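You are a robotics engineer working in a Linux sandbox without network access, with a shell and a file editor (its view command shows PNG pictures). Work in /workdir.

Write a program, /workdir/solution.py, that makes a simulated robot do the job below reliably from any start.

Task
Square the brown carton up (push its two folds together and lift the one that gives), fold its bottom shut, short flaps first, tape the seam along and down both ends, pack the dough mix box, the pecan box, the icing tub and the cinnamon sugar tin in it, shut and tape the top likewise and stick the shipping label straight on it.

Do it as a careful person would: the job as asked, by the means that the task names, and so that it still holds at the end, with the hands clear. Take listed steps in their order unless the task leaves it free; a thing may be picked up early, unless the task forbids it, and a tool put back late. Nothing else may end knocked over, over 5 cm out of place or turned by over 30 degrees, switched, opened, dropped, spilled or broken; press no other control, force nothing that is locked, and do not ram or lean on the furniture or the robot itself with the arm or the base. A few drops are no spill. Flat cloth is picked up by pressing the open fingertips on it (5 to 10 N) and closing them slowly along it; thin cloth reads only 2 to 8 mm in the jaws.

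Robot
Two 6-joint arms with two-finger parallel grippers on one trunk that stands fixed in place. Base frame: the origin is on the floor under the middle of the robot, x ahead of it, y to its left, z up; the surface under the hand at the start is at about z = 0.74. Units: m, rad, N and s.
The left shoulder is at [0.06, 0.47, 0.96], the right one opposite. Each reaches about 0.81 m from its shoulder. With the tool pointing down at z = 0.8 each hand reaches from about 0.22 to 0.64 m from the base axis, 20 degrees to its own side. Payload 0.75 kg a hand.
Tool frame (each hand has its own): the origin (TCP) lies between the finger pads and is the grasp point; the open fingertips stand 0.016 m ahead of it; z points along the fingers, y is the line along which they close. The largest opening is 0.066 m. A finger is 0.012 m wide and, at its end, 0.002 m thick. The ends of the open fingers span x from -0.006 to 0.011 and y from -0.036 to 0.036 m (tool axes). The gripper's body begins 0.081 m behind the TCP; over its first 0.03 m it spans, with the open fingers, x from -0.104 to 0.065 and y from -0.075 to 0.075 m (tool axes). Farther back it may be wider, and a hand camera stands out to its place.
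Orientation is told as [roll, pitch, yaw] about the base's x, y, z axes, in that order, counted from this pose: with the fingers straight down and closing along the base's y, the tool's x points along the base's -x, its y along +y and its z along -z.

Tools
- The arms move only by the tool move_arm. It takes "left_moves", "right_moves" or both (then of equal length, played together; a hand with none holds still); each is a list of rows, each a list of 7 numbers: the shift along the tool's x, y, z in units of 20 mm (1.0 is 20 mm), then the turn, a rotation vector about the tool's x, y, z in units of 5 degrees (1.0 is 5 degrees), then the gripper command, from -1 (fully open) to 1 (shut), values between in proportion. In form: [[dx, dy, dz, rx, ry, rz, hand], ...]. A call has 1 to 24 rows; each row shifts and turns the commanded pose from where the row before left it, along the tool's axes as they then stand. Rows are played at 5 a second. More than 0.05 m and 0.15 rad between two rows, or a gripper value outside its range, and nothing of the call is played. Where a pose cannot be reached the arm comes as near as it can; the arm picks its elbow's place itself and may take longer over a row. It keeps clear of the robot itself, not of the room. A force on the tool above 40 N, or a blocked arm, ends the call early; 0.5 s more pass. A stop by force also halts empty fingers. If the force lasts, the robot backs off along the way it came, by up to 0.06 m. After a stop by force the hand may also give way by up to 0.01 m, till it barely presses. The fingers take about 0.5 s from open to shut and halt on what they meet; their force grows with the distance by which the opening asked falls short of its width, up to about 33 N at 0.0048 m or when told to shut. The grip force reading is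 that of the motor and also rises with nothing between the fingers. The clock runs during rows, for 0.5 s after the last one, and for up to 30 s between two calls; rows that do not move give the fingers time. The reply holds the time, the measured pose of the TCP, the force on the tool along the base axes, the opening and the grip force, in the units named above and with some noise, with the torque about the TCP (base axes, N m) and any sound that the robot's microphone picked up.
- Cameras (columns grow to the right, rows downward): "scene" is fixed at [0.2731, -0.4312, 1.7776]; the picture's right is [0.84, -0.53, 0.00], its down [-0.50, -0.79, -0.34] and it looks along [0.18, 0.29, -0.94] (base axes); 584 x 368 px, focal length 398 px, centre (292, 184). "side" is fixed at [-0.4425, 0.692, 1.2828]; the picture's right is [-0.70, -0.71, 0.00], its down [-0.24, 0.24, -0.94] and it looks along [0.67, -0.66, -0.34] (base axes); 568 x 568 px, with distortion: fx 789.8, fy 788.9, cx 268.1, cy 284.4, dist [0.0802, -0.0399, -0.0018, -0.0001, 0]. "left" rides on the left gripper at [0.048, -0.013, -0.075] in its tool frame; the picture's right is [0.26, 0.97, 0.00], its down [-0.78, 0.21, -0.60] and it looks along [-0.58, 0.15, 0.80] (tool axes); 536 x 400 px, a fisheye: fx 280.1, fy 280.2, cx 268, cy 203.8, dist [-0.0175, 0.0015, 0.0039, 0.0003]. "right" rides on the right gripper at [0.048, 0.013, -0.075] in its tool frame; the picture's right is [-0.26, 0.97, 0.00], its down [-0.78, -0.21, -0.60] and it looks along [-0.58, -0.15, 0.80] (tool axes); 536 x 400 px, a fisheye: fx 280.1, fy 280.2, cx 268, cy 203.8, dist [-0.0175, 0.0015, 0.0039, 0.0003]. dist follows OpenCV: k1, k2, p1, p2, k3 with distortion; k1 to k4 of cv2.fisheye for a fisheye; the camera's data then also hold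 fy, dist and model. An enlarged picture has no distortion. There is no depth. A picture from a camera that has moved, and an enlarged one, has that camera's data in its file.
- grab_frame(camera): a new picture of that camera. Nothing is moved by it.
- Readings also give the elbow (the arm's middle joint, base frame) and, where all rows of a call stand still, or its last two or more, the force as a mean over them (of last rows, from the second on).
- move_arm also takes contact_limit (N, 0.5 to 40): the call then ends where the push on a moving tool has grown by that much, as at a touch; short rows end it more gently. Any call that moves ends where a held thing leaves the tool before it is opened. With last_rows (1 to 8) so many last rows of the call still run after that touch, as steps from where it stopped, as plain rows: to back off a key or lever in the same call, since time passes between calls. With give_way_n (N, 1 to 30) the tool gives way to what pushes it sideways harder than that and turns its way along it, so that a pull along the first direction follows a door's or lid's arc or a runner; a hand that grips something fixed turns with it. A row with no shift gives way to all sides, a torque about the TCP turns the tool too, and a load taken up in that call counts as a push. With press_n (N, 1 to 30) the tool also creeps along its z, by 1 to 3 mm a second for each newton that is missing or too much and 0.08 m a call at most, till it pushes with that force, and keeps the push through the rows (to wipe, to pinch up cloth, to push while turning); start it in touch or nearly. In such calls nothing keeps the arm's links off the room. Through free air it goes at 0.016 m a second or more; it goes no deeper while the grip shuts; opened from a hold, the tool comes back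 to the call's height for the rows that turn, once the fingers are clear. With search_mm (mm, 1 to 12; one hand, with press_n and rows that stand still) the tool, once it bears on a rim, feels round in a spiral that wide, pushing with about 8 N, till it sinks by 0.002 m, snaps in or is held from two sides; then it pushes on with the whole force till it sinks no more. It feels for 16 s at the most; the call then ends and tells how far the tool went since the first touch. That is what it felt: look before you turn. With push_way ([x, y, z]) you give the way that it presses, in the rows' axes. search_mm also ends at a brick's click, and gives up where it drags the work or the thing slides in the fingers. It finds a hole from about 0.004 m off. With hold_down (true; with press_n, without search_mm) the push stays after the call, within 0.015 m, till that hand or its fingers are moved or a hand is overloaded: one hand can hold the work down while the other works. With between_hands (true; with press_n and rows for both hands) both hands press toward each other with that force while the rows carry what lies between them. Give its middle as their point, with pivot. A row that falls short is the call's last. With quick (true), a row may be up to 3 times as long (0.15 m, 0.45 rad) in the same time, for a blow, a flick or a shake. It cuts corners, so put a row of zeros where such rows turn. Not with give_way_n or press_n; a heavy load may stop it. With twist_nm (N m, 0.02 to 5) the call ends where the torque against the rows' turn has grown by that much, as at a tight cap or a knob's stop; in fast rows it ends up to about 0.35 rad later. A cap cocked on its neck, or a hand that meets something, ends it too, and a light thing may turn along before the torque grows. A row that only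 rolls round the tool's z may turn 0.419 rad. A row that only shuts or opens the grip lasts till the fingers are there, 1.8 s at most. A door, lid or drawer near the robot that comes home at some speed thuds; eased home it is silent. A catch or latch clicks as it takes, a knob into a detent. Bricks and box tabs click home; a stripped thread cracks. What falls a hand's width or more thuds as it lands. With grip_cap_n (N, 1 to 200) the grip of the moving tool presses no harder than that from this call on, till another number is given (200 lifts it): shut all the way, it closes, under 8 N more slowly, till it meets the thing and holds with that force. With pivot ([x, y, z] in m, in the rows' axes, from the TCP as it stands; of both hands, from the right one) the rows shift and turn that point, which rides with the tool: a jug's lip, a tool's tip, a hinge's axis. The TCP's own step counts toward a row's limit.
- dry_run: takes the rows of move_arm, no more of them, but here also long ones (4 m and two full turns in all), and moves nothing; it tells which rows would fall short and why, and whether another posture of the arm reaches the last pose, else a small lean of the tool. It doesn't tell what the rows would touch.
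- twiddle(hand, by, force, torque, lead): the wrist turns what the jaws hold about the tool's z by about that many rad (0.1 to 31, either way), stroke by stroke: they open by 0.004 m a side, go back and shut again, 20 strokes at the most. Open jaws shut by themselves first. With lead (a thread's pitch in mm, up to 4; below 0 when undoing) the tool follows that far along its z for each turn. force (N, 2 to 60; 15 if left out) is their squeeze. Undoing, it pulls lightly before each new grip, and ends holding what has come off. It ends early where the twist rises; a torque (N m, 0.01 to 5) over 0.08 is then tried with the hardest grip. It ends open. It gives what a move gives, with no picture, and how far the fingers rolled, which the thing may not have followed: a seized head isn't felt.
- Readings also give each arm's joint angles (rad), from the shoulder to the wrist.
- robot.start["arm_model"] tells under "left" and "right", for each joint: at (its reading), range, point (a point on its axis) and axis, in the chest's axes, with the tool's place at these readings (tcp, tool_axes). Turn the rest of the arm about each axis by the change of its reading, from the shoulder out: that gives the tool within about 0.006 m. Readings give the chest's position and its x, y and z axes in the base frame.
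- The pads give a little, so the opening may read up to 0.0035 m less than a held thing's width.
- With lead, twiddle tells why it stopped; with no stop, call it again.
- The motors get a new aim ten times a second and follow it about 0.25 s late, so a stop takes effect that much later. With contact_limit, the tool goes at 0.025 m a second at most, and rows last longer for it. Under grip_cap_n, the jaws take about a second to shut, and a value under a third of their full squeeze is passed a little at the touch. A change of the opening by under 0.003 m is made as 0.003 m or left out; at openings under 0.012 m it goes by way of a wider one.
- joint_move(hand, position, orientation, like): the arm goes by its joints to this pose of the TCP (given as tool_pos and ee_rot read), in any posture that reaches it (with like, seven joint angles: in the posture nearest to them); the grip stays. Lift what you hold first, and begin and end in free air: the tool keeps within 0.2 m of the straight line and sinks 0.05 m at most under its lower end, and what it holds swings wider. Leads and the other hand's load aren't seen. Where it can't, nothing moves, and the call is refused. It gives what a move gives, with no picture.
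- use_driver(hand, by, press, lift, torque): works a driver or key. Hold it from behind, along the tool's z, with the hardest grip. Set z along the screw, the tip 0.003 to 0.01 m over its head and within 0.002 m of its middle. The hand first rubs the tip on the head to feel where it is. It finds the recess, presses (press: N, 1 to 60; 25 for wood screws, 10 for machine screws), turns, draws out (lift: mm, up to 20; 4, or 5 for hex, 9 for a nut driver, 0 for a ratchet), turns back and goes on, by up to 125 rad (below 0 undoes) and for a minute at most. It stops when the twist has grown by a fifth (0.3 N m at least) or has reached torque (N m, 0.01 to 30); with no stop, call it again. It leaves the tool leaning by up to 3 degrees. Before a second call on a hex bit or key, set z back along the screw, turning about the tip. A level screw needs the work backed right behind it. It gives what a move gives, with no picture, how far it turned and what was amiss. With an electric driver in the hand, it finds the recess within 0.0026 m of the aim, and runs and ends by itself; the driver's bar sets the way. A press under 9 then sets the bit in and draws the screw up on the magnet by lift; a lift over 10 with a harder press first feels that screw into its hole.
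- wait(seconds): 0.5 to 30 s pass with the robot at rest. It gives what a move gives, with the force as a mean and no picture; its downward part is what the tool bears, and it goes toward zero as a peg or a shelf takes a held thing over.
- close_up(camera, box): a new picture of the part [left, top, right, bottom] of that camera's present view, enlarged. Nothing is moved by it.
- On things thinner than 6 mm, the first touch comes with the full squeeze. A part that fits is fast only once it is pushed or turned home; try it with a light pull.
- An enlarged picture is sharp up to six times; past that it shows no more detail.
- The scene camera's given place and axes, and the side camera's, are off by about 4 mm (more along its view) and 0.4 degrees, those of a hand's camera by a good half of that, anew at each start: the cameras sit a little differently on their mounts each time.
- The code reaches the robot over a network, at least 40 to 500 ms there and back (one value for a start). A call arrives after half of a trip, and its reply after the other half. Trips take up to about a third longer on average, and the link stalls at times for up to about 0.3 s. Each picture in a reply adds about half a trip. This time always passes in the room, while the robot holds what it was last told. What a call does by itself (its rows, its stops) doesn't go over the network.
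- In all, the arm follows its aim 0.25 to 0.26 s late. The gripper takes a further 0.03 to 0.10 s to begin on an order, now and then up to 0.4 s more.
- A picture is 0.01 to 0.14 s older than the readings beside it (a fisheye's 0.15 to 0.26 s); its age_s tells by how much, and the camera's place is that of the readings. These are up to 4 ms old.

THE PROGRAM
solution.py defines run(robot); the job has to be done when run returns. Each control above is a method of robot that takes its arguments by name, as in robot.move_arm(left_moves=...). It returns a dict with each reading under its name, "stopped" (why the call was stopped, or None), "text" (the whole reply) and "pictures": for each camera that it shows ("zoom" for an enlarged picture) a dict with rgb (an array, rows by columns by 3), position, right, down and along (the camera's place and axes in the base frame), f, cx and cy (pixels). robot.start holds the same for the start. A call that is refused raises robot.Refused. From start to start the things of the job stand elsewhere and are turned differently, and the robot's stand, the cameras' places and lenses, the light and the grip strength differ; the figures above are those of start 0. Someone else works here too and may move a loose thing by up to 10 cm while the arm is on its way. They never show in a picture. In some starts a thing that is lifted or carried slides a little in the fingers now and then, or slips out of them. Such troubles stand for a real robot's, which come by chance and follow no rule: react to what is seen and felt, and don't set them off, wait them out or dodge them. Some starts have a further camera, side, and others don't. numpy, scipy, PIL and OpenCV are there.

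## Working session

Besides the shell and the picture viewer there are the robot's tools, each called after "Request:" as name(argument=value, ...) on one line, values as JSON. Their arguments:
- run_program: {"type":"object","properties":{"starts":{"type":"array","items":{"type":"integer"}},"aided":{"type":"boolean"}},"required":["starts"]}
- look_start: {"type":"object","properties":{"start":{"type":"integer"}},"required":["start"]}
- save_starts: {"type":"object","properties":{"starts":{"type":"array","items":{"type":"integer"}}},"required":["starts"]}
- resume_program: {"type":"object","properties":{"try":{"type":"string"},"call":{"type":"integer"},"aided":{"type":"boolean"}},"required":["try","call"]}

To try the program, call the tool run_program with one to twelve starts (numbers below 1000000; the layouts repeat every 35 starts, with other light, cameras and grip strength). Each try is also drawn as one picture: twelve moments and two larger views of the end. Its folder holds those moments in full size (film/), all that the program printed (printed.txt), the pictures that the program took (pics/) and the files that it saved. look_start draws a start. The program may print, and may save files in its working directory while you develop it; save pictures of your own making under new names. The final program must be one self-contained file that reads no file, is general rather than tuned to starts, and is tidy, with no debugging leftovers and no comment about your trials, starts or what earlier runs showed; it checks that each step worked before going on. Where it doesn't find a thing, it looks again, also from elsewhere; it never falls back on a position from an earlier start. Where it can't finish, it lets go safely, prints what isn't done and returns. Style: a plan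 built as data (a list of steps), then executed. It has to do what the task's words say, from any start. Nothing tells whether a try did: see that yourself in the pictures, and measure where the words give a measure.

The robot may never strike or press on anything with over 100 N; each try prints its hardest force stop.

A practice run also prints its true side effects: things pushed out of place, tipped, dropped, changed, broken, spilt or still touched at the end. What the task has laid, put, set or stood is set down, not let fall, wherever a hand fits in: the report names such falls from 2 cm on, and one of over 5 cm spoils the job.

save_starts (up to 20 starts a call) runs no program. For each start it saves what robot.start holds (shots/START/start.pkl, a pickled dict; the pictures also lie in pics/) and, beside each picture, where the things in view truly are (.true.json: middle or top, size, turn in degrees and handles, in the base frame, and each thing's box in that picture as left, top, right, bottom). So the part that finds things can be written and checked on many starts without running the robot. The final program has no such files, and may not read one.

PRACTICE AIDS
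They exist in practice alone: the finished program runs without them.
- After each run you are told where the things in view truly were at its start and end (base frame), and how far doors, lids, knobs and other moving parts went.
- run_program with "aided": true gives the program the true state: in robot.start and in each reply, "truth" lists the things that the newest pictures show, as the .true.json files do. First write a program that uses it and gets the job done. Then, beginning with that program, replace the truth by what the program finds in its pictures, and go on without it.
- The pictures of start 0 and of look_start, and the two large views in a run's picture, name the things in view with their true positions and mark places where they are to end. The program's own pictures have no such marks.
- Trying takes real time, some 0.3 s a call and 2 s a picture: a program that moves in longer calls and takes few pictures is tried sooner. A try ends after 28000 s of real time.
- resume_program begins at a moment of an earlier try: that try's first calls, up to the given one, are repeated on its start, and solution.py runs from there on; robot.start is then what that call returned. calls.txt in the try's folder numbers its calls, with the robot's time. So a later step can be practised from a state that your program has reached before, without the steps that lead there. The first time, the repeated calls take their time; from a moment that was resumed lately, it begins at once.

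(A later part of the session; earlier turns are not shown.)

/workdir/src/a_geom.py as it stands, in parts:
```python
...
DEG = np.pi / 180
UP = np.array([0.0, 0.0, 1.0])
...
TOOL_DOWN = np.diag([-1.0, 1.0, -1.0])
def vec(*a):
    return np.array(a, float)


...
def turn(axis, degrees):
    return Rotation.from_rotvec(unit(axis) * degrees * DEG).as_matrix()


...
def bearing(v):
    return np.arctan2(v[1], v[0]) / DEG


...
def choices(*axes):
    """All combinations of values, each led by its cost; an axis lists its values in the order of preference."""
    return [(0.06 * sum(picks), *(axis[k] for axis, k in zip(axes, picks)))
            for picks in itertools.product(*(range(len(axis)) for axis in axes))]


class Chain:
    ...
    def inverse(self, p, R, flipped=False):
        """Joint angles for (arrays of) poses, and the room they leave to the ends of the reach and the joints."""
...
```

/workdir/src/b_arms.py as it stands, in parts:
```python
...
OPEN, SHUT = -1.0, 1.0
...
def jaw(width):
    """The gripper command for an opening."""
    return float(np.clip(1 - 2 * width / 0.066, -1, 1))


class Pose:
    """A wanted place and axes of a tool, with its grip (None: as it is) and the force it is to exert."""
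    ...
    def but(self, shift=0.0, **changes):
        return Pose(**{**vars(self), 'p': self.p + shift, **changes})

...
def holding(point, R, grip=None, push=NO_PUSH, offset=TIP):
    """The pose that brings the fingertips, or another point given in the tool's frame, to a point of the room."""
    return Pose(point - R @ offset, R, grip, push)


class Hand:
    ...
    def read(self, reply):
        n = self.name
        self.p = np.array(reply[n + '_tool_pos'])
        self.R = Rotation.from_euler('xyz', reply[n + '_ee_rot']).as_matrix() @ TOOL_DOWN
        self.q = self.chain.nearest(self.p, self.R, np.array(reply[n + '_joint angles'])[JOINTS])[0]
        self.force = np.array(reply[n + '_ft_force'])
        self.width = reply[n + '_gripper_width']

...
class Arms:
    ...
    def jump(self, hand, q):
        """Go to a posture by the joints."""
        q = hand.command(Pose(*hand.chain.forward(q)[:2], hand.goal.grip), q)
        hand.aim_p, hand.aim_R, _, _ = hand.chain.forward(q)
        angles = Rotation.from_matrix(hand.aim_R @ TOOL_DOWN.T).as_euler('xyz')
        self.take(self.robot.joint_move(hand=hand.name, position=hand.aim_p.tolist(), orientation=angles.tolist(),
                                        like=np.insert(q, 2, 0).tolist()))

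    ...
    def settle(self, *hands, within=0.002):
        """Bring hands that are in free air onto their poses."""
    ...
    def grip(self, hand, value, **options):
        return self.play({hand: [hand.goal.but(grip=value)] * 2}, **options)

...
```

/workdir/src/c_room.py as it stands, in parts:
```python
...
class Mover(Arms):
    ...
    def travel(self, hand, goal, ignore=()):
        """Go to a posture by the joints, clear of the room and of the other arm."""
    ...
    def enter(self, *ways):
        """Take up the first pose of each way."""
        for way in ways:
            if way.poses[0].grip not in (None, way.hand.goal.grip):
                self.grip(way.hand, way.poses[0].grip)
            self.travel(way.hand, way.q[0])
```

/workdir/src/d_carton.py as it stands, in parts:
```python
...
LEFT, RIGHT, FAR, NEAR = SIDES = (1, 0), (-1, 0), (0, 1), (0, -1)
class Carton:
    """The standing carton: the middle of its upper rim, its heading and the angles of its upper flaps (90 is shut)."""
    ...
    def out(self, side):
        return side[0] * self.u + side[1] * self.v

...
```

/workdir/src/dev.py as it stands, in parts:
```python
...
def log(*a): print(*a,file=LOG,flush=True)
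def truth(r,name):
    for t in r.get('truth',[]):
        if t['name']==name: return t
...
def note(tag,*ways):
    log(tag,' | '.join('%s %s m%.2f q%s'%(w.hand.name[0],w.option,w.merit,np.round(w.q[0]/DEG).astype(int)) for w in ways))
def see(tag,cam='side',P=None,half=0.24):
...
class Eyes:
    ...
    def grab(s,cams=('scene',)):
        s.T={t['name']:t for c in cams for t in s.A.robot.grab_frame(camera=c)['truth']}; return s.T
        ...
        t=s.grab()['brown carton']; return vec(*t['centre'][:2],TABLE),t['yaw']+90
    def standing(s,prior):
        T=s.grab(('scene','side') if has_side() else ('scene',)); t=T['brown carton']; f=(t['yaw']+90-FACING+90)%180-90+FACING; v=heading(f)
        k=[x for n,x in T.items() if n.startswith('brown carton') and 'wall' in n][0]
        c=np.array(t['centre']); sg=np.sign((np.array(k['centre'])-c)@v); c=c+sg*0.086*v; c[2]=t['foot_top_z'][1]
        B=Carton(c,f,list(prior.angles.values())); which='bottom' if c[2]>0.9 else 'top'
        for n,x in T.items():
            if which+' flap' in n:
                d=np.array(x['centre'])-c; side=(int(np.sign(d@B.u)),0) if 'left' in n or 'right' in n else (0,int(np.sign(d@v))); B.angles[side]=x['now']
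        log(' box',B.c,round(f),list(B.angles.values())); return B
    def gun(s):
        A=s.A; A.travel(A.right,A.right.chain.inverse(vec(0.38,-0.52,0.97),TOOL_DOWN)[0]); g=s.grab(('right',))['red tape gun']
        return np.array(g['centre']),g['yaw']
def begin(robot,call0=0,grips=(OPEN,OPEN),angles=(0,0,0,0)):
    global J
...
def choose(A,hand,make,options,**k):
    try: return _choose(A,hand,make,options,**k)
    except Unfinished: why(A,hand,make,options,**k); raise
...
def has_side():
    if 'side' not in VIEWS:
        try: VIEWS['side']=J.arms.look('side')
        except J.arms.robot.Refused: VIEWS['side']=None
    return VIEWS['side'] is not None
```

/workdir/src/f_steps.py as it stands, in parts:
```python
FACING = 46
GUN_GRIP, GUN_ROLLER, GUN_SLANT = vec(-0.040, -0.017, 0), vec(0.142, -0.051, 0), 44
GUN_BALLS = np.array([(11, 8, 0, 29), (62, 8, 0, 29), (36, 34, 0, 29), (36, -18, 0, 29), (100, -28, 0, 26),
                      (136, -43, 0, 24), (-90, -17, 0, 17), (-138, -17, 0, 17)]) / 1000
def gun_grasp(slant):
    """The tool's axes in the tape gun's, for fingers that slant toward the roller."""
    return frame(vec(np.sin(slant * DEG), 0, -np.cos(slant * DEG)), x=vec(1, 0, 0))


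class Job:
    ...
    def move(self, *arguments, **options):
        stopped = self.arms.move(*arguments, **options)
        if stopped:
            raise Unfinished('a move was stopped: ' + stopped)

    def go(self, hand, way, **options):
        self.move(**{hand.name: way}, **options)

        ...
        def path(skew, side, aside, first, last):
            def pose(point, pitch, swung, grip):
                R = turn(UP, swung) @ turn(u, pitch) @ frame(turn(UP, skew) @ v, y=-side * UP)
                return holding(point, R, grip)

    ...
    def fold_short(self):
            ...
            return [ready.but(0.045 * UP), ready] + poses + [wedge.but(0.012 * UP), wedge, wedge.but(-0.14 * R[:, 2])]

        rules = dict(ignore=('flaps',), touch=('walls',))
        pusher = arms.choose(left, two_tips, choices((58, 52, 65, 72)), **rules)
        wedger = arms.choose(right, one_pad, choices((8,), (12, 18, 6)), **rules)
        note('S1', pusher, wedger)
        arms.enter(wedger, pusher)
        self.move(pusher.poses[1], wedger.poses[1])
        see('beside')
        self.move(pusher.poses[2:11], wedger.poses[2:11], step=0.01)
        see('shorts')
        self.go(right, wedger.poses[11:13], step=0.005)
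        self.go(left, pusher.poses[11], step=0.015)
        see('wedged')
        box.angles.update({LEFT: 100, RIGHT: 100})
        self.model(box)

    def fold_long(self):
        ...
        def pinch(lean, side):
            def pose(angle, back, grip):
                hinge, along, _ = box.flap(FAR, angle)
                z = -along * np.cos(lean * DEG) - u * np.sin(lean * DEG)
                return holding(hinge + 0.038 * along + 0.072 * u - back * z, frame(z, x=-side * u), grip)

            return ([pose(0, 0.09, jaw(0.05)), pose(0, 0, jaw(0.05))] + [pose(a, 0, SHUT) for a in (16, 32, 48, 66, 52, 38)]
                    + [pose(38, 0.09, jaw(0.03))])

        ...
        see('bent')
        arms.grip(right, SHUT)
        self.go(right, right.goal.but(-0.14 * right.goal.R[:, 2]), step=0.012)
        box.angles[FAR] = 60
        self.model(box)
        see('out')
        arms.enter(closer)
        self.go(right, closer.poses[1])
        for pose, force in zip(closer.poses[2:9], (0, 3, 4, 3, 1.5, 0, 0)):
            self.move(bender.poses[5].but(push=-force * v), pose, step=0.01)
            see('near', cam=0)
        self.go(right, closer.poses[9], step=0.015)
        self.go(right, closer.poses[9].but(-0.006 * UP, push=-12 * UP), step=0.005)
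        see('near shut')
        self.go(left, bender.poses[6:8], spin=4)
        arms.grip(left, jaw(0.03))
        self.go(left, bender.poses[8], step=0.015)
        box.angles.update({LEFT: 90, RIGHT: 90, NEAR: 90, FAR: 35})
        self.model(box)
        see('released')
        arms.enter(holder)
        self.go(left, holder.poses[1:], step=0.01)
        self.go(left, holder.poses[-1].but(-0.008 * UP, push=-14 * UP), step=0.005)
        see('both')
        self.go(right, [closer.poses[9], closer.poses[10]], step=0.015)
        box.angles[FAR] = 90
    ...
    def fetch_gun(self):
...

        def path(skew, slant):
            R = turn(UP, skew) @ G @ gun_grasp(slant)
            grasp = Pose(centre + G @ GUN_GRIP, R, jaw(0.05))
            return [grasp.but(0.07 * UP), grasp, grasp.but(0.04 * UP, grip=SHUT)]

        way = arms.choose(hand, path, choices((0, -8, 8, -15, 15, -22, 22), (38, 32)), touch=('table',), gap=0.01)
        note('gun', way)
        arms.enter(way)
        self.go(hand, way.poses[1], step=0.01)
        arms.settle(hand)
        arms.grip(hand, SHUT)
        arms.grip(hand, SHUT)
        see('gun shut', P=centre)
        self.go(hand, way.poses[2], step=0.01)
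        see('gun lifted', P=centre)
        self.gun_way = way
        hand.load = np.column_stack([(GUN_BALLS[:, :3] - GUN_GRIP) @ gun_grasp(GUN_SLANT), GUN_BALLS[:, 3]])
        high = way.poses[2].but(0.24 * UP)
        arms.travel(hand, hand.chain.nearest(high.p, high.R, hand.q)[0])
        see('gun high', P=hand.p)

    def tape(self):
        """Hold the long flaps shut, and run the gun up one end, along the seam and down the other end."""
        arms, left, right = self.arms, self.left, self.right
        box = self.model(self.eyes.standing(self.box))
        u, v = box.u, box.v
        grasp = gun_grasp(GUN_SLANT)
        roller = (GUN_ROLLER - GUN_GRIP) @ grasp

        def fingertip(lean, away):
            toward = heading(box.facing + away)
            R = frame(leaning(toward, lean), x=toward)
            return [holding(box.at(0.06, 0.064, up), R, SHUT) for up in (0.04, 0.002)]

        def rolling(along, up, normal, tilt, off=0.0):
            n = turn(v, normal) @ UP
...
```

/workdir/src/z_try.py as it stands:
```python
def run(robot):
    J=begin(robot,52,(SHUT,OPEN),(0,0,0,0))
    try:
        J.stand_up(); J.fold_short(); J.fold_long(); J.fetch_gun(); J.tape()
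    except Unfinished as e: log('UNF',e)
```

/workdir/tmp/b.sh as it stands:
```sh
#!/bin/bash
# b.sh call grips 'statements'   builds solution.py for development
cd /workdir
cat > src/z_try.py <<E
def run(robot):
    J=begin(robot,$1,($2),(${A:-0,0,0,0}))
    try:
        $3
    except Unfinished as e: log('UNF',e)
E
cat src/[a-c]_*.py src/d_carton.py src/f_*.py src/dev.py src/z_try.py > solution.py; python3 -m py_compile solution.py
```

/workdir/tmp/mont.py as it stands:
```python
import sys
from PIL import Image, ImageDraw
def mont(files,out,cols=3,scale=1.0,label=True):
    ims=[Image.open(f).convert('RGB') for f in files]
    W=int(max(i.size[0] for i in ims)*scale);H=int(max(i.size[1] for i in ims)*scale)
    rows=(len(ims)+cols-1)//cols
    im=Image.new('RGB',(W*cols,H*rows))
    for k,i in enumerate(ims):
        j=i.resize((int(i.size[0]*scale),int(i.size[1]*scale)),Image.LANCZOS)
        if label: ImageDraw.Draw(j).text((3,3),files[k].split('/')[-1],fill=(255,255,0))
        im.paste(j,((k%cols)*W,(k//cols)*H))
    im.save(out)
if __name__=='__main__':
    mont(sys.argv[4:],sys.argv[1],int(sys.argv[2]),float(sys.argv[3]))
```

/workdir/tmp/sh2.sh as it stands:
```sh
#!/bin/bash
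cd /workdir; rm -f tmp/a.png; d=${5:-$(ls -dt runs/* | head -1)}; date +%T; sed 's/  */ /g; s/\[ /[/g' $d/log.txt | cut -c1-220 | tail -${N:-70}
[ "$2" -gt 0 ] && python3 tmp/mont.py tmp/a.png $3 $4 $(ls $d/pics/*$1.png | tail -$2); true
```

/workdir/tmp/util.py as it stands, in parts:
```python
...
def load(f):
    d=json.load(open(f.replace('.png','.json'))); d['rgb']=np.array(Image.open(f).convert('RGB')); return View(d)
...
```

```bash
cd /workdir && tmp/sh2.sh zoom 24 6 0.45
```

```text
15:46:25
T1 r (15, 1, -0.01, 25, 83) m1.84 q[97 -11 136 -73 71 38]
pinch #67 |r e[1 0 1] F[0 0 -5] w4 BOX380,-179,744/y-93/t2 Kb-15 lw85
stood #77 |r e[0 2 1] F[15 10 6] w39 BOX354,-256,881/y-40/t90 lw84
 box [0.4093 -0.1901 0.937 ] 50 [0, -0.0, 0, 0.1]
S1 l (58,) m1.97 q[79 20 85 -57 39 73] | r (8, 12) m1.98 q[20 21 61 13 92 -28]
beside #92 |l e[0 1 -1] F[0 -3 4] w66 |r e[0 2 0] F[17 6 4] w66 
shorts #94 |l e[1 0 3] F[0 -1 6] w66 |r e[5 -5 3] F[3 -1 8] w66 BOX360,-270,881/y-35/t90 Kt4 lb99 lw88 rb95
wedged #97 |l e[0 0 -2] F[3 -14 -3] w66 |r e[-1 3 2] F[0 1 7] w65 BOX356,-268,881/y-35/t90 Kt3 lb104 rb94
 box [0.4053 -0.1976 0.937 ] 55 [103.8, 93.9, -1.5, -1.4]
S3 l (58, 1) m1.76 q[73 16 93 -62 37 -101] | r (35, 210) m1.98 q[25 -24 121 33 67 -69] | l (56, 0.045) m1.93 q[70 42 46 -39 49 50]
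pinch #105 |l e[-2 -1 -1] F[-5 10 1] w2 |r e[-1 3 1] F[-1 1 6] w65 BOX357,-266,881/y-36/t90 lw89
bent #107 |l e[3 0 10] F[-4 16 8] w4 |r e[-1 1 0] F[-2 -1 2] w65 BOX359,-267,881/y-36/t90 Kb55 lb106 lw88
out #110 |l e[3 0 6] F[-1 8 5] w3 |r e[-2 0 -2] F[0 1 -8] w0 BOX363,-265,882/y-35/t90 Kb62 lb87 rb89
near #114 |l e[3 0 6] F[-1 6 6] w2 |r e[-1 0 -1] F[-7 -5 -3] w0 Kb63
near #115 |l e[2 0 5] F[6 -11 4] w2 |r e[-2 -2 -1] F[-8 -8 -3] w0 BOX363,-264,882/y-35/t90 Fb8 Kb65
near #116 |l e[3 1 4] F[4 1 3] w2 |r e[-1 -5 -1] F[-10 -10 0] w0 BOX364,-264,881/y-35/t90 Fb21 Kt3 lb88
near #117 |l e[3 2 4] F[2 13 4] w2 |r e[1 -3 1] F[-9 -10 2] w0 BOX366,-263,881/y-35/t90 Fb38 Kb66 Kt4
near #118 |l e[3 2 4] F[0 3 4] w2 |r e[2 -3 3] F[-8 -9 4] w0 Fb53 lb89
near #119 |l e[4 2 4] F[-2 16 4] w2 |r e[3 -3 4] F[0 -4 8] w0 Fb71 Kb65
near #120 |l e[7 5 4] F[-4 17 4] w2 |r e[6 -2 15] F[-5 -9 24] w0 BOX370,-260,881/y-35/t90 Fb74 Kt7
near shut #123 |l e[7 3 5] F[1 9 3] w3 |r e[-5 9 10] F[-4 1 20] w0 BOX385,-268,881/y-33/t90 Fb90 Kb64 lb90 lw92 rb90
released #127 |l e[-1 0 -2] F[3 -16 -2] w30 |r e[-4 10 10] F[-4 2 19] w0 BOX386,-268,881/y-33/t90 Kb37
both #135 |l e[-1 -2 11] F[2 -4 15] w66 |r e[-4 10 10] F[-4 2 17] w0 Kb90
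held #137 |l e[-1 -2 12] F[1 -4 14] w66 |r e[0 -1 -3] F[1 1 -7] w0 BOX384,-270,881/y-33/t90 Kt3
```

```bash
cd /workdir && python3 - <<'E'
s=open('/workdir/src/f_steps.py').read()
s=s.replace("""        for pose, force in zip(closer.poses[2:9], (0, 3, 4, 3, 1.5, 0, 0)):
            self.move(bender.poses[5].but(push=-force * v), pose, step=0.01)
            see('near', cam=0)
""","""        self.move([bender.poses[k].but(push=-force * v) for k, force in zip((5, 5, 5, 5, 6, 7, 7), (0, 3, 4, 3, 1.5, 0, 0))],
                  closer.poses[2:9], step=0.01, spin=4)
        see('near')
""").replace("""        self.go(left, bender.poses[6:8], spin=4)
        arms.grip(left, jaw(0.03))
        self.go(left, bender.poses[8], step=0.015)
        box.angles.update({LEFT: 90""","""        arms.grip(left, jaw(0.03))
        self.go(left, bender.poses[8], step=0.015)
        box.angles.update({LEFT: 90""").replace("(16, 32, 48, 66, 52, 38)","(16, 32, 48, 64, 52, 40)").replace("pose(38, 0.09, jaw(0.03))","pose(40, 0.09, jaw(0.03))")
open('/workdir/src/f_steps.py','w').write(s)
s=open('/workdir/src/dev.py').read()
s=s.replace("vec(0.38,-0.52,0.97),TOOL_DOWN)[0]); g=s.grab(('right',))","vec(0.33,-0.55,0.97),TOOL_DOWN)[0]); g=s.grab(('right','scene'))")
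open('/workdir/src/dev.py','w').write(s)
E
A=90,90,90,90 tmp/b.sh 135 'None,SHUT' 'J.fetch_gun(); J.tape()'; tail -5 runs/055_start24/calls.txt | cut -c1-50; grep -n "def begin" -A8 src/dev.py
```

```text
135 175.3 s close_up
136 177.5 s move_arm
137 177.5 s close_up
138 179.2 s joint_move
139 179.3 s grab_frame
56:def begin(robot,call0=0,grips=(OPEN,OPEN),angles=(0,0,0,0)):
57-    global J
58-    CALLS[0]=call0; J=Job(Counted(robot)); A=J.arms
59-    for h,g in zip(A.hands,grips):
60-        if g is not None: h.goal.grip=g; A.jump(h,h.q)
61-    J.box=Carton((0.4,-0.18,0.937),FACING,angles)
62-    return J
63-def why(A,hand,make,options,touch=(),ignore=(),width=0.066,gap=0.02):
64-    out=[]
```

```bash
cd /workdir && python3 - <<'E'
s=open('/workdir/src/dev.py').read()
s=s.replace("        if g is not None: h.goal.grip=g; A.jump(h,h.q)\n","        h.goal.grip=OPEN if g=='hold' else g; A.jump(h,h.q)\n        if g=='hold': A.go(h,h.goal.but(-0.011*UP,push=-14*UP))\n")
open('/workdir/src/dev.py','w').write(s)
E
A=90,90,90,90 tmp/b.sh 137 '"hold",SHUT' 'J.model(J.eyes.standing(J.box)); J.fetch_gun(); J.tape()'
```

```text
(no output)
```

Request:
resume_program(try="055_start24", call=137, aided=true)

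```text
start 24: the program crashed; ended at 181 s after 6 calls; force stops 0; side effects: kit carton back bottom is still touched; kit carton front bottom is still touched; picture: runs/056_start24/film.png
truly, at the start (base frame, m): brown carton middle [0.382, -0.01, 0.742], turned -92.0 degrees; dough mix box middle [0.395, 0.377, 0.779], turned -72.0 degrees; brown carton inside top [0.332, -0.008, 0.828], turned -92.0 degrees; pecan box middle [0.33, 0.262, 0.771], turned -72.0 degrees; icing tub middle [0.302, 0.378, 0.774], turned -75.0 degrees; cinnamon sugar tin middle [0.424, 0.265, 0.78], turned -75.0 degrees; shipping label middle [0.524, 0.175, 0.815], turned -99.0 degrees; brown carton left wall middle [0.383, 0.026, 0.749], turned to 2.0 degrees (shut 90.0, open 0.0); brown carton left bottom flap middle [0.288, 0.029, 0.749], turned to 0.0 degrees (shut 90.0, open 0.0); brown carton front bottom flap middle [0.283, -0.006, 0.742], turned to 0.0 degrees (shut 90.0, open 0.0); packing board middle [0.361, 0.323, 0.742], turned -75.0 degrees; brown carton back wall middle [0.375, -0.179, 0.752], turned to 178.0 degrees (shut 90.0, open 0.0); brown carton back bottom flap middle [0.277, -0.176, 0.752], turned to 0.0 degrees (shut 90.0, open 0.0); brown carton left top flap middle [0.478, 0.022, 0.749], turned to 0.0 degrees (shut 90.0, open 0.0); brown carton front top flap middle [0.481, -0.013, 0.742], turned to 0.0 degrees (shut 90.0, open 0.0); brown carton back top flap middle [0.474, -0.183, 0.752], turned to 0.0 degrees (shut 90.0, open 0.0)
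truly, at the end (base frame, m): brown carton middle [0.384, -0.27, 0.881], turned -33.0 degrees; dough mix box middle [0.395, 0.377, 0.779], turned -72.0 degrees; brown carton inside top [0.431, -0.197, 0.931], turned -33.0 degrees; pecan box middle [0.33, 0.262, 0.771], turned -72.0 degrees; icing tub middle [0.302, 0.378, 0.774], turned -75.0 degrees; cinnamon sugar tin middle [0.424, 0.265, 0.78], turned -75.0 degrees; shipping label middle [0.524, 0.175, 0.815], turned -99.0 degrees; brown carton left bottom flap middle [0.363, -0.152, 0.933], turned to 89.7 degrees (shut 90.0, open 0.0); brown carton front bottom flap middle [0.408, -0.234, 0.938], turned to 88.8 degrees (shut 90.0, open 0.0); brown carton back bottom flap middle [0.449, -0.157, 0.937], turned to 90.0 degrees (shut 90.0, open 0.0); brown carton left wall middle [0.326, -0.13, 0.881], turned to 92.1 degrees (shut 90.0, open 0.0); brown carton right bottom flap middle [0.494, -0.239, 0.933], turned to 89.7 degrees (shut 90.0, open 0.0); brown carton back wall middle [0.472, -0.12, 0.881], turned to 87.9 degrees (shut 90.0, open 0.0); brown carton left top flap middle [0.326, -0.13, 0.786], turned to -0.0 degrees (shut 90.0, open 0.0); brown carton right wall middle [0.531, -0.261, 0.881], turned to 92.1 degrees (shut 90.0, open 0.0); brown carton front top flap middle [0.384, -0.27, 0.783], turned to 0.0 degrees (shut 90.0, open 0.0)
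truly, parts that move: brown carton left wall turns from 90 (shut) to 0 (open) degrees: 2 at the start, 2 to 92.1 on the way, 92.1 at the end; brown carton left bottom flap turns from 90 (shut) to 0 (open) degrees: 0 at the start, 0 to 105.9 on the way, 89.7 at the end; brown carton front bottom flap turns from 90 (shut) to 0 (open) degrees: 0 at the start, -1.4 to 90.3 on the way, 88.8 at the end; brown carton back wall turns from 90 (shut) to 0 (open) degrees: 178 at the start, 87.9 to 178 on the way, 87.9 at the end; brown carton back bottom flap turns from 90 (shut) to 0 (open) degrees: 0 at the start, -15.3 to 90.3 on the way, 90 at the end; brown carton left top flap turns from 90 (shut) to 0 (open) degrees: 0 at the start, 0 to 0 on the way, -0 at the end; brown carton front top flap turns from 90 (shut) to 0 (open) degrees: 0 at the start, -3.3 to 1.4 on the way, 0 at the end; brown carton back top flap turns from 90 (shut) to 0 (open) degrees: 0 at the start, -0.1 to 6.9 on the way, 3.2 at the end
Traceback (most recent call last):
  File "solution.py", line 865, in run
    J.model(J.eyes.standing(J.box)); J.fetch_gun(); J.tape()
            ~~~~~~~~~~~~~~~^^^^^^^
  File "solution.py", line 822, in standing
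    T=s.grab(('scene','side') if has_side() else ('scene',)); t=T['brown carton']; f=(t['yaw']+90-FACING+90)%180-90+FACING; v=heading(f)
                                                                ~^^^^^^^^^^^^^^^^
KeyError: 'brown carton'
```

```bash
cd /workdir && tmp/sh2.sh zoom 15 5 0.5
```

```text
15:50:13
```

```bash
cd /workdir && python3 - <<'E'
import json,glob
f=sorted(glob.glob('runs/055_start24/pics/*'))[-3:]; print(f)
for x in json.load(open(sorted(glob.glob('shots/24/pics/*scene.true.json'))[0]))[:40] if isinstance(json.load(open(sorted(glob.glob('shots/24/pics/*scene.true.json'))[0])),list) else json.load(open(sorted(glob.glob('shots/24/pics/*scene.true.json'))[0])).items():
    print(str(x)[:420])
E
```

```text
['runs/055_start24/pics/163_zoom.png', 'runs/055_start24/pics/165_right.json', 'runs/055_start24/pics/165_right.png']
('time_s', 0.0)
('things', [{'name': 'brown carton', 'centre': [0.382, -0.01, 0.742], 'size': [0.24, 0.111, 0.004], 'yaw': -92.0, 'tilt': 0, 'foot_top_z': [0.74, 0.743]}, {'name': 'dough mix box', 'centre': [0.395, 0.377, 0.779], 'size': [0.11, 0.052, 0.068], 'yaw': -72.0, 'tilt': 0, 'foot_top_z': [0.745, 0.813], 'box': [203, 219, 232, 256]}, {'name': 'brown carton inside', 'top': [0.332, -0.008, 0.828], 'size': [0.228, 0.158], 'yaw
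```

```bash
cd /workdir && python3 - <<'E'
import json,glob
for x in json.load(open(sorted(glob.glob('shots/24/pics/*scene.true.json'))[0]))['things']:
    if 'carton' in x['name']: print(str(x)[:400])
E
```

```text
{'name': 'brown carton', 'centre': [0.382, -0.01, 0.742], 'size': [0.24, 0.111, 0.004], 'yaw': -92.0, 'tilt': 0, 'foot_top_z': [0.74, 0.743]}
{'name': 'brown carton inside', 'top': [0.332, -0.008, 0.828], 'size': [0.228, 0.158], 'yaw': -92.0}
{'name': 'brown carton left wall', 'centre': [0.383, 0.026, 0.749], 'moves': 'turns', 'axis': [-1.0, 0.04, 0.0], 'pivot': [0.38, -0.059, 0.75], 'now': 2.0, 'shut_open': [90.0, 0.0], 'box': [257, 137, 309, 188]}
{'name': 'brown carton left bottom flap', 'centre': [0.288, 0.029, 0.749], 'handles': [[0.253, 0.003, 0.75]], 'moves': 'turns', 'axis': [-0.04, -1.0, 0.03], 'pivot': [0.331, 0.027, 0.749], 'now': 0.0, 'shut_open': [90.0, 0.0], 'box': [280, 153, 326, 202]}
{'name': 'brown carton front bottom flap', 'centre': [0.283, -0.006, 0.742], 'handles': [[0.25, 0.034, 0.742]], 'moves': 'turns', 'axis': [0.04, 1.0, 0.0], 'pivot': [0.326, -0.007, 0.742], 'now': 0.0, 'shut_open': [90.0, 0.0], 'box': [284, 153, 339, 203]}
{'name': 'brown carton back wall', 'centre': [0.375, -0.179, 0.752], 'moves': 'turns', 'axis': [-1.0, 0.04, 0.0], 'pivot': [0.371, -0.299, 0.75], 'now': 178.0, 'shut_open': [90.0, 0.0], 'box': [297, 105, 345, 153]}
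{'name': 'brown carton back bottom flap', 'centre': [0.277, -0.176, 0.752], 'handles': [[0.24, -0.213, 0.752]], 'moves': 'turns', 'axis': [-0.04, -1.0, 0.0], 'pivot': [0.32, -0.177, 0.752], 'now': 0.0, 'shut_open': [90.0, 0.0], 'box': [310, 108, 367, 167]}
{'name': 'brown carton left top flap', 'centre': [0.478, 0.022, 0.749], 'handles': [[0.513, 0.021, 0.749]], 'moves': 'turns', 'axis': [0.04, 1.0, -0.03], 'pivot': [0.435, 0.024, 0.749], 'now': 0.0, 'shut_open': [90.0, 0.0], 'box': [240, 122, 285, 169]}
{'name': 'brown carton front top flap', 'centre': [0.481, -0.013, 0.742], 'handles': [[0.515, -0.015, 0.742]], 'moves': 'turns', 'axis': [-0.04, -1.0, 0.0], 'pivot': [0.437, -0.012, 0.742], 'now': 0.0, 'shut_open': [90.0, 0.0], 'box': [239, 121, 285, 166]}
{'name': 'brown carton back top flap', 'centre': [0.474, -0.183, 0.752], 'handles': [[0.509, -0.184, 0.752]], 'moves': 'turns', 'axis': [0.04, 1.0, 0.0], 'pivot': [0.431, -0.181, 0.752], 'now': 0.0, 'shut_open': [90.0, 0.0], 'box': [269, 75, 316, 132]}
```

```bash
cd /workdir && python3 - <<'E'
s=open('/workdir/src/dev.py').read()
a=s.index("    def standing(s,prior):"); b=s.index("    def gun(s):")
s=s[:a]+'''    def standing(s,prior):
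        T=s.grab(('scene','side') if has_side() else ('scene',)); F=[x for n,x in T.items() if n.endswith('flap')]
        long=lambda x:'front' in x['name'] or 'back' in x['name']
        fs=[((bearing(x['axis'])+(90 if long(x) else 0))-FACING+90)%180-90+FACING for x in F]
        f=np.mean([a for a,x in zip(fs,F) if long(x)] or fs); B=Carton(prior.c,f); C=[]; S=[]
        for x in F:
            d=np.array(x['pivot'])-prior.c; side=(0,int(np.sign(d@B.v))) if long(x) else (int(np.sign(d@B.u)),0); S.append(side)
            C.append(np.array(x['pivot'])-B.out(side)*(0.0865 if long(x) else 0.1215))
        top=max(x['pivot'][2] for x in F); c=np.mean(C,0); c[2]=0.937 if top>0.9 else 0.851; B=Carton(c,f,list(prior.angles.values()))
        for x,side in zip(F,S):
            if x['pivot'][2]>c[2]-0.03: B.angles[side]=x['now']
        log(' box',B.c,round(f),list(B.angles.values()),'top',top); return B
'''+s[b:]
open('/workdir/src/dev.py','w').write(s)
E
A=90,90,90,90 tmp/b.sh 137 '"hold",SHUT' 'J.model(J.eyes.standing(J.box)); J.fetch_gun(); J.tape()'
```

```text
(no output)
```

Request:
resume_program(try="055_start24", call=137, aided=true)

```text
start 24: the program crashed; ended at 183 s after 10 calls; force stops 0; side effects: kit carton back bottom is still touched; kit carton front bottom is still touched; picture: runs/057_start24/film.png
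truly, at the start (base frame, m): brown carton middle [0.382, -0.01, 0.742], turned -92.0 degrees; dough mix box middle [0.395, 0.377, 0.779], turned -72.0 degrees; brown carton inside top [0.332, -0.008, 0.828], turned -92.0 degrees; pecan box middle [0.33, 0.262, 0.771], turned -72.0 degrees; icing tub middle [0.302, 0.378, 0.774], turned -75.0 degrees; cinnamon sugar tin middle [0.424, 0.265, 0.78], turned -75.0 degrees; shipping label middle [0.524, 0.175, 0.815], turned -99.0 degrees; brown carton left wall middle [0.383, 0.026, 0.749], turned to 2.0 degrees (shut 90.0, open 0.0); brown carton left bottom flap middle [0.288, 0.029, 0.749], turned to 0.0 degrees (shut 90.0, open 0.0); brown carton front bottom flap middle [0.283, -0.006, 0.742], turned to 0.0 degrees (shut 90.0, open 0.0); packing board middle [0.361, 0.323, 0.742], turned -75.0 degrees; brown carton back wall middle [0.375, -0.179, 0.752], turned to 178.0 degrees (shut 90.0, open 0.0); brown carton back bottom flap middle [0.277, -0.176, 0.752], turned to 0.0 degrees (shut 90.0, open 0.0); brown carton left top flap middle [0.478, 0.022, 0.749], turned to 0.0 degrees (shut 90.0, open 0.0); brown carton front top flap middle [0.481, -0.013, 0.742], turned to 0.0 degrees (shut 90.0, open 0.0); brown carton back top flap middle [0.474, -0.183, 0.752], turned to 0.0 degrees (shut 90.0, open 0.0)
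truly, at the end (base frame, m): brown carton middle [0.384, -0.27, 0.881], turned -33.0 degrees; dough mix box middle [0.395, 0.377, 0.779], turned -72.0 degrees; brown carton inside top [0.431, -0.197, 0.931], turned -33.0 degrees; pecan box middle [0.33, 0.262, 0.771], turned -72.0 degrees; icing tub middle [0.302, 0.378, 0.774], turned -75.0 degrees; cinnamon sugar tin middle [0.424, 0.265, 0.78], turned -75.0 degrees; shipping label middle [0.524, 0.175, 0.815], turned -99.0 degrees; brown carton left bottom flap middle [0.363, -0.152, 0.933], turned to 89.8 degrees (shut 90.0, open 0.0); brown carton front bottom flap middle [0.408, -0.234, 0.938], turned to 89.4 degrees (shut 90.0, open 0.0); brown carton back bottom flap middle [0.449, -0.157, 0.937], turned to 90.1 degrees (shut 90.0, open 0.0); brown carton left wall middle [0.326, -0.13, 0.881], turned to 92.1 degrees (shut 90.0, open 0.0); brown carton back wall middle [0.472, -0.121, 0.881], turned to 87.9 degrees (shut 90.0, open 0.0); brown carton right bottom flap middle [0.494, -0.239, 0.933], turned to 89.8 degrees (shut 90.0, open 0.0); brown carton left top flap middle [0.326, -0.13, 0.786], turned to -0.0 degrees (shut 90.0, open 0.0); brown carton front top flap middle [0.384, -0.27, 0.783], turned to 0.0 degrees (shut 90.0, open 0.0); brown carton right wall middle [0.531, -0.261, 0.881], turned to 92.1 degrees (shut 90.0, open 0.0)
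truly, parts that move: brown carton left wall turns from 90 (shut) to 0 (open) degrees: 2 at the start, 2 to 92.1 on the way, 92.1 at the end; brown carton left bottom flap turns from 90 (shut) to 0 (open) degrees: 0 at the start, 0 to 90 on the way, 89.8 at the end; brown carton front bottom flap turns from 90 (shut) to 0 (open) degrees: 0 at the start, 0 to 90.2 on the way, 89.4 at the end; brown carton back wall turns from 90 (shut) to 0 (open) degrees: 178 at the start, 87.9 to 178 on the way, 87.9 at the end; brown carton back bottom flap turns from 90 (shut) to 0 (open) degrees: 0 at the start, 0 to 90.3 on the way, 90.1 at the end; brown carton left top flap turns from 90 (shut) to 0 (open) degrees: 0 at the start, 0 to 0 on the way, -0 at the end; brown carton front top flap turns from 90 (shut) to 0 (open) degrees: 0 at the start, 0 to 0 on the way, 0 at the end; brown carton back top flap turns from 90 (shut) to 0 (open) degrees: 0 at the start, 0 to 0 on the way, 0 at the end
Traceback (most recent call last):
  File "solution.py", line 868, in run
    J.model(J.eyes.standing(J.box)); J.fetch_gun(); J.tape()
                                     ~~~~~~~~~~~^^
  File "solution.py", line 702, in fetch_gun
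    centre, facing = self.gun_home = self.eyes.gun()
                                     ~~~~~~~~~~~~~^^
  File "solution.py", line 834, in gun
    A=s.A; A.travel(A.right,A.right.chain.inverse(vec(0.33,-0.55,0.97),TOOL_DOWN)[0]); g=s.grab(('right','scene'))['red tape gun']
                                                                                         ~~~~~~~~~~~~~~~~~~~~~~~~~^^^^^^^^^^^^^^^^
KeyError: 'red tape gun'
```

```bash
cd /workdir && tmp/sh2.sh zoom 15 5 0.5
```

```text
15:51:26
 box [0.4287 -0.1957 0.937 ] 57 [89.8, 89.8, 90.0, 89.3] top 0.937
```

```bash
cd /workdir && python3 tmp/mont.py tmp/a.png 2 1 $(ls runs/057_start24/pics/*right.png | tail -1) $(ls runs/057_start24/pics/*scene.png | tail -1)
```

```text
(no output)
```

View /workdir/tmp/a.png

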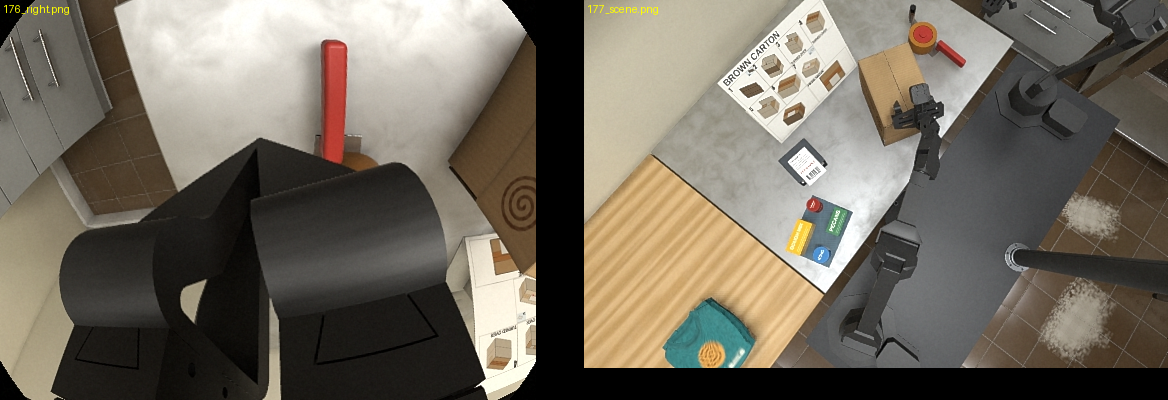

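```bash
cd /workdir && python3 - <<'E'
s=open('/workdir/src/dev.py').read()
s=s.replace("A=s.A; A.travel(A.right,A.right.chain.inverse(vec(0.33,-0.55,0.97),TOOL_DOWN)[0]);","A=s.A; A.grip(A.right,OPEN); A.enter(A.choose(A.right,lambda k:[Pose(vec(0.44,-0.55,0.93),turn(UP,k)@gun_grasp(38))],choices((10,-10,20,-20))));")
open('/workdir/src/dev.py','w').write(s)
E
A=90,90,90,90 tmp/b.sh 137 '"hold",SHUT' 'J.model(J.eyes.standing(J.box)); J.fetch_gun(); J.tape()'
```

```text
(no output)
```

Request:
resume_program(try="055_start24", call=137, aided=true)

```text
start 24: the program ran to its end; ended at 194 s after 15 calls; force stops 1, the hardest at 40 N; side effects: kit carton back bottom is still touched; kit carton front bottom is still touched; tape gun is still touched; picture: runs/058_start24/film.png
truly, at the start (base frame, m): brown carton middle [0.382, -0.01, 0.742], turned -92.0 degrees; dough mix box middle [0.395, 0.377, 0.779], turned -72.0 degrees; brown carton inside top [0.332, -0.008, 0.828], turned -92.0 degrees; pecan box middle [0.33, 0.262, 0.771], turned -72.0 degrees; icing tub middle [0.302, 0.378, 0.774], turned -75.0 degrees; cinnamon sugar tin middle [0.424, 0.265, 0.78], turned -75.0 degrees; shipping label middle [0.524, 0.175, 0.815], turned -99.0 degrees; brown carton left wall middle [0.383, 0.026, 0.749], turned to 2.0 degrees (shut 90.0, open 0.0); brown carton left bottom flap middle [0.288, 0.029, 0.749], turned to 0.0 degrees (shut 90.0, open 0.0); brown carton front bottom flap middle [0.283, -0.006, 0.742], turned to 0.0 degrees (shut 90.0, open 0.0); packing board middle [0.361, 0.323, 0.742], turned -75.0 degrees; brown carton back wall middle [0.375, -0.179, 0.752], turned to 178.0 degrees (shut 90.0, open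 0.0); brown carton back bottom flap middle [0.277, -0.176, 0.752], turned to 0.0 degrees (shut 90.0, open 0.0); brown carton left top flap middle [0.478, 0.022, 0.749], turned to 0.0 degrees (shut 90.0, open 0.0); brown carton front top flap middle [0.481, -0.013, 0.742], turned to 0.0 degrees (shut 90.0, open 0.0); brown carton back top flap middle [0.474, -0.183, 0.752], turned to 0.0 degrees (shut 90.0, open 0.0)
truly, at the end (base frame, m): brown carton middle [0.384, -0.27, 0.881], turned -33.0 degrees; dough mix box middle [0.395, 0.377, 0.779], turned -72.0 degrees; brown carton inside top [0.431, -0.197, 0.931], turned -33.0 degrees; pecan box middle [0.33, 0.262, 0.771], turned -72.0 degrees; icing tub middle [0.302, 0.378, 0.774], turned -75.0 degrees; cinnamon sugar tin middle [0.424, 0.265, 0.78], turned -75.0 degrees; shipping label middle [0.524, 0.175, 0.815], turned -99.0 degrees; brown carton left bottom flap middle [0.363, -0.152, 0.933], turned to 89.7 degrees (shut 90.0, open 0.0); red tape gun middle [0.483, -0.491, 0.769], turned -4.0 degrees; brown carton front bottom flap middle [0.407, -0.234, 0.941], turned to 85.3 degrees (shut 90.0, open 0.0); brown carton back bottom flap middle [0.449, -0.157, 0.939], turned to 87.7 degrees (shut 90.0, open 0.0); brown carton left wall middle [0.326, -0.13, 0.881], turned to 92.1 degrees (shut 90.0, open 0.0); brown carton back wall middle [0.472, -0.121, 0.881], turned to 87.9 degrees (shut 90.0, open 0.0); brown carton right bottom flap middle [0.494, -0.239, 0.933], turned to 89.6 degrees (shut 90.0, open 0.0); brown carton left top flap middle [0.326, -0.13, 0.786], turned to -0.0 degrees (shut 90.0, open 0.0); brown carton front top flap middle [0.384, -0.27, 0.783], turned to 0.0 degrees (shut 90.0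, open 0.0)
truly, parts that move: brown carton left wall turns from 90 (shut) to 0 (open) degrees: 2 at the start, 2 to 92.1 on the way, 92.1 at the end; brown carton left bottom flap turns from 90 (shut) to 0 (open) degrees: 0 at the start, 0 to 90 on the way, 89.7 at the end; brown carton front bottom flap turns from 90 (shut) to 0 (open) degrees: 0 at the start, 0 to 90.2 on the way, 85.3 at the end; brown carton back wall turns from 90 (shut) to 0 (open) degrees: 178 at the start, 87.9 to 178 on the way, 87.9 at the end; brown carton back bottom flap turns from 90 (shut) to 0 (open) degrees: 0 at the start, 0 to 90.3 on the way, 87.7 at the end; brown carton left top flap turns from 90 (shut) to 0 (open) degrees: 0 at the start, 0 to 0 on the way, -0 at the end; brown carton front top flap turns from 90 (shut) to 0 (open) degrees: 0 at the start, 0 to 0 on the way, 0 at the end; brown carton back top flap turns from 90 (shut) to 0 (open) degrees: 0 at the start, 0 to 0 on the way, 0 at the end
```

```bash
cd /workdir && tmp/sh2.sh zoom 15 5 0.5
```

```text
15:52:48
 box [0.4287 -0.1957 0.937 ] 57 [89.9, 89.9, 90.2, 89.5] top 0.937
gun r (-22, 38) m1.35 q[5 8 140 -92 20 -60]
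UNF a move was stopped: stopped in row 8 (right hand): the force on the tool passed its limit at 40 N (the readings are from after the stop); the commanded pose is now the measured one
```

```bash
cd /workdir && python3 tmp/mont.py tmp/a.png 2 1 $(ls runs/058_start24/pics/*right.png | tail -1) runs/058_start24/film/$(ls runs/058_start24/film | tail -1); grep -n "gun" -i src_old/exp23.py | head -20; python3 - <<'E'
import json,glob
for s in (24,):
  for f in glob.glob('shots/%d/pics/*.true.json'%s):
    for x in json.load(open(f))['things']:
        if 'gun' in x['name']: print(x)
E
```

```text
2:    global GUN; GUN=1
12:        x=[x for x in b if 'carton' not in x['name'] and 'gun' not in x['name']]
```

View /workdir/tmp/a.png

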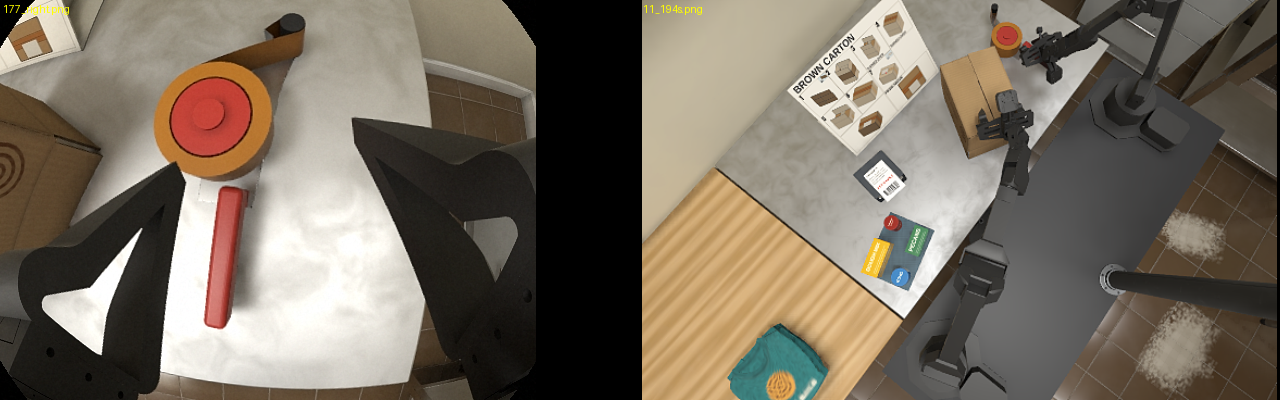

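```bash
cd /workdir && python3 - <<'E'
s=open('/workdir/src/f_steps.py').read()
s=s.replace("GUN_GRIP, GUN_ROLLER, GUN_SLANT = vec(-0.040, -0.017, 0),","PADS = vec(0.004, 0, 0.009)\nGUN_GRIP, GUN_ROLLER, GUN_SLANT = vec(-0.040, -0.017, -0.002),")
a=s.index("        def path(skew, slant):"); b=s.index("    def tape(self):")
s=s[:a]+'''        def path(skew, slant):
            R = turn(UP, skew) @ G @ gun_grasp(slant)
            grasp = holding(centre + G @ GUN_GRIP, R, jaw(0.05), offset=PADS)
            return [grasp.but(0.07 * UP), grasp, grasp.but(0.04 * UP, grip=SHUT), grasp.but(0.22 * UP, grip=SHUT)]

        way = arms.choose(hand, path, choices((0, -6, 6), (20, 10, 0)), touch=('table',), gap=0.01)
        note('gun', way)
        arms.enter(way)
        self.go(hand, way.poses[1], step=0.01)
        arms.settle(hand)
        arms.grip(hand, SHUT)
        arms.grip(hand, SHUT)
        gun_rel('shut')
        self.go(hand, way.poses[2], step=0.01)
        gun_rel('4')
        self.go(hand, way.poses[3], step=0.015)
        gun_rel('22')
        self.gun_way = way
        hand.load = np.column_stack([(GUN_BALLS[:, :3] - GUN_GRIP) @ gun_grasp(GUN_SLANT) + PADS, GUN_BALLS[:, 3]])
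        self.go(hand, hand.goal.but(0.1 * UP, R=turn(UP, -10) @ G @ gun_grasp(50)))
        gun_rel('level')

'''+s[b:]
s=s.replace("roller = (GUN_ROLLER - GUN_GRIP) @ grasp","roller = (GUN_ROLLER - GUN_GRIP) @ grasp + PADS")
s=s.replace("        see('beside')\n        line =","        gun_rel('beside')\n        line =")
open('/workdir/src/f_steps.py','w').write(s)
s=open('/workdir/src/dev.py').read()
s+='''def gun_rel(tag):
    h=J.right; see(tag,P=h.p,half=0.2); r=J.arms.robot.grab_frame(camera='right'); g=truth(r,'red tape gun')
    if g: log('   gun',g['yaw'],g['tilt'],'in tool',np.round((np.array(g['centre'])-h.p)@h.R*1000),'slant',round(np.arccos(-h.R[2,2])/DEG),'w',h.width)
'''
open('/workdir/src/dev.py','w').write(s)
E
A=90,90,90,90 tmp/b.sh 137 '"hold",SHUT' 'J.model(J.eyes.standing(J.box)); J.fetch_gun(); J.tape()'
```

```text
(no output)
```

Request:
resume_program(try="055_start24", call=137, aided=true)

```text
start 24: the program ran to its end; ended at 186 s after 11 calls; force stops 0; side effects: kit carton back bottom is still touched; kit carton front bottom is still touched; picture: runs/059_start24/film.png
truly, at the start (base frame, m): brown carton middle [0.382, -0.01, 0.742], turned -92.0 degrees; dough mix box middle [0.395, 0.377, 0.779], turned -72.0 degrees; brown carton inside top [0.332, -0.008, 0.828], turned -92.0 degrees; pecan box middle [0.33, 0.262, 0.771], turned -72.0 degrees; icing tub middle [0.302, 0.378, 0.774], turned -75.0 degrees; cinnamon sugar tin middle [0.424, 0.265, 0.78], turned -75.0 degrees; shipping label middle [0.524, 0.175, 0.815], turned -99.0 degrees; brown carton left wall middle [0.383, 0.026, 0.749], turned to 2.0 degrees (shut 90.0, open 0.0); brown carton left bottom flap middle [0.288, 0.029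, 0.749], turned to 0.0 degrees (shut 90.0, open 0.0); brown carton front bottom flap middle [0.283, -0.006, 0.742], turned to 0.0 degrees (shut 90.0, open 0.0); packing board middle [0.361, 0.323, 0.742], turned -75.0 degrees; brown carton back wall middle [0.375, -0.179, 0.752], turned to 178.0 degrees (shut 90.0, open 0.0); brown carton back bottom flap middle [0.277, -0.176, 0.752], turned to 0.0 degrees (shut 90.0, open 0.0); brown carton left top flap middle [0.478, 0.022, 0.749], turned to 0.0 degrees (shut 90.0, open 0.0); brown carton front top flap middle [0.481, -0.013, 0.742], turned to 0.0 degrees (shut 90.0, open 0.0); brown carton back top flap middle [0.474, -0.183, 0.752], turned to 0.0 degrees (shut 90.0, open 0.0)
truly, at the end (base frame, m): brown carton middle [0.384, -0.27, 0.881], turned -33.0 degrees; dough mix box middle [0.395, 0.377, 0.779], turned -72.0 degrees; brown carton inside top [0.431, -0.197, 0.931], turned -33.0 degrees; pecan box middle [0.33, 0.262, 0.771], turned -72.0 degrees; icing tub middle [0.302, 0.378, 0.774], turned -75.0 degrees; cinnamon sugar tin middle [0.424, 0.265, 0.78], turned -75.0 degrees; shipping label middle [0.524, 0.175, 0.815], turned -99.0 degrees; brown carton left bottom flap middle [0.363, -0.152, 0.933], turned to 89.9 degrees (shut 90.0, open 0.0); brown carton front bottom flap middle [0.408, -0.234, 0.937], turned to 89.5 degrees (shut 90.0, open 0.0); brown carton back bottom flap middle [0.449, -0.157, 0.937], turned to 90.2 degrees (shut 90.0, open 0.0); brown carton left wall middle [0.326, -0.13, 0.881], turned to 92.1 degrees (shut 90.0, open 0.0); brown carton back wall middle [0.472, -0.121, 0.881], turned to 87.9 degrees (shut 90.0, open 0.0); brown carton right bottom flap middle [0.494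, -0.239, 0.933], turned to 89.9 degrees (shut 90.0, open 0.0); brown carton left top flap middle [0.326, -0.13, 0.786], turned to -0.0 degrees (shut 90.0, open 0.0); red tape gun middle [0.468, -0.492, 0.769], turned -6.0 degrees; brown carton front top flap middle [0.384, -0.27, 0.783], turned to 0.0 degrees (shut 90.0, open 0.0)
truly, parts that move: brown carton left wall turns from 90 (shut) to 0 (open) degrees: 2 at the start, 2 to 92.1 on the way, 92.1 at the end; brown carton left bottom flap turns from 90 (shut) to 0 (open) degrees: 0 at the start, 0 to 90 on the way, 89.9 at the end; brown carton front bottom flap turns from 90 (shut) to 0 (open) degrees: 0 at the start, 0 to 90.2 on the way, 89.5 at the end; brown carton back wall turns from 90 (shut) to 0 (open) degrees: 178 at the start, 87.9 to 178 on the way, 87.9 at the end; brown carton back bottom flap turns from 90 (shut) to 0 (open) degrees: 0 at the start, 0 to 90.3 on the way, 90.2 at the end; brown carton left top flap turns from 90 (shut) to 0 (open) degrees: 0 at the start, 0 to 0 on the way, -0 at the end; brown carton front top flap turns from 90 (shut) to 0 (open) degrees: 0 at the start, 0 to 0 on the way, 0 at the end; brown carton back top flap turns from 90 (shut) to 0 (open) degrees: 0 at the start, 0 to 0 on the way, 0 at the end
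```

```bash
cd /workdir && tmp/sh2.sh zoom 15 5 0.5
```

```text
15:54:14
 box [0.4287 -0.1957 0.937 ] 57 [89.9, 89.9, 90.2, 89.5] top 0.937
 (-6, 10) fl0 room 0.05@3 q5 24@1 jump 0.61 gap 103@0 [] q[-5 -4 108 -1 66 -172]
 (-6, 0) fl0 room 0.03@0 q5 39@1 jump 0.57 gap 100@0 [] q[-5 14 115 0 51 -173]
 (-6, 20) fl0 room 0.08@3 q5 9@1 jump 0.65 gap 86@1 [] q[-4 -10 116 -3 54 -170]
 (6, 10) fl0 room 0.03@3 q5 24@1 jump 0.61 gap 107@1 [] q[-6 -4 108 1 66 174]
UNF the right hand has no free way within its reach
```

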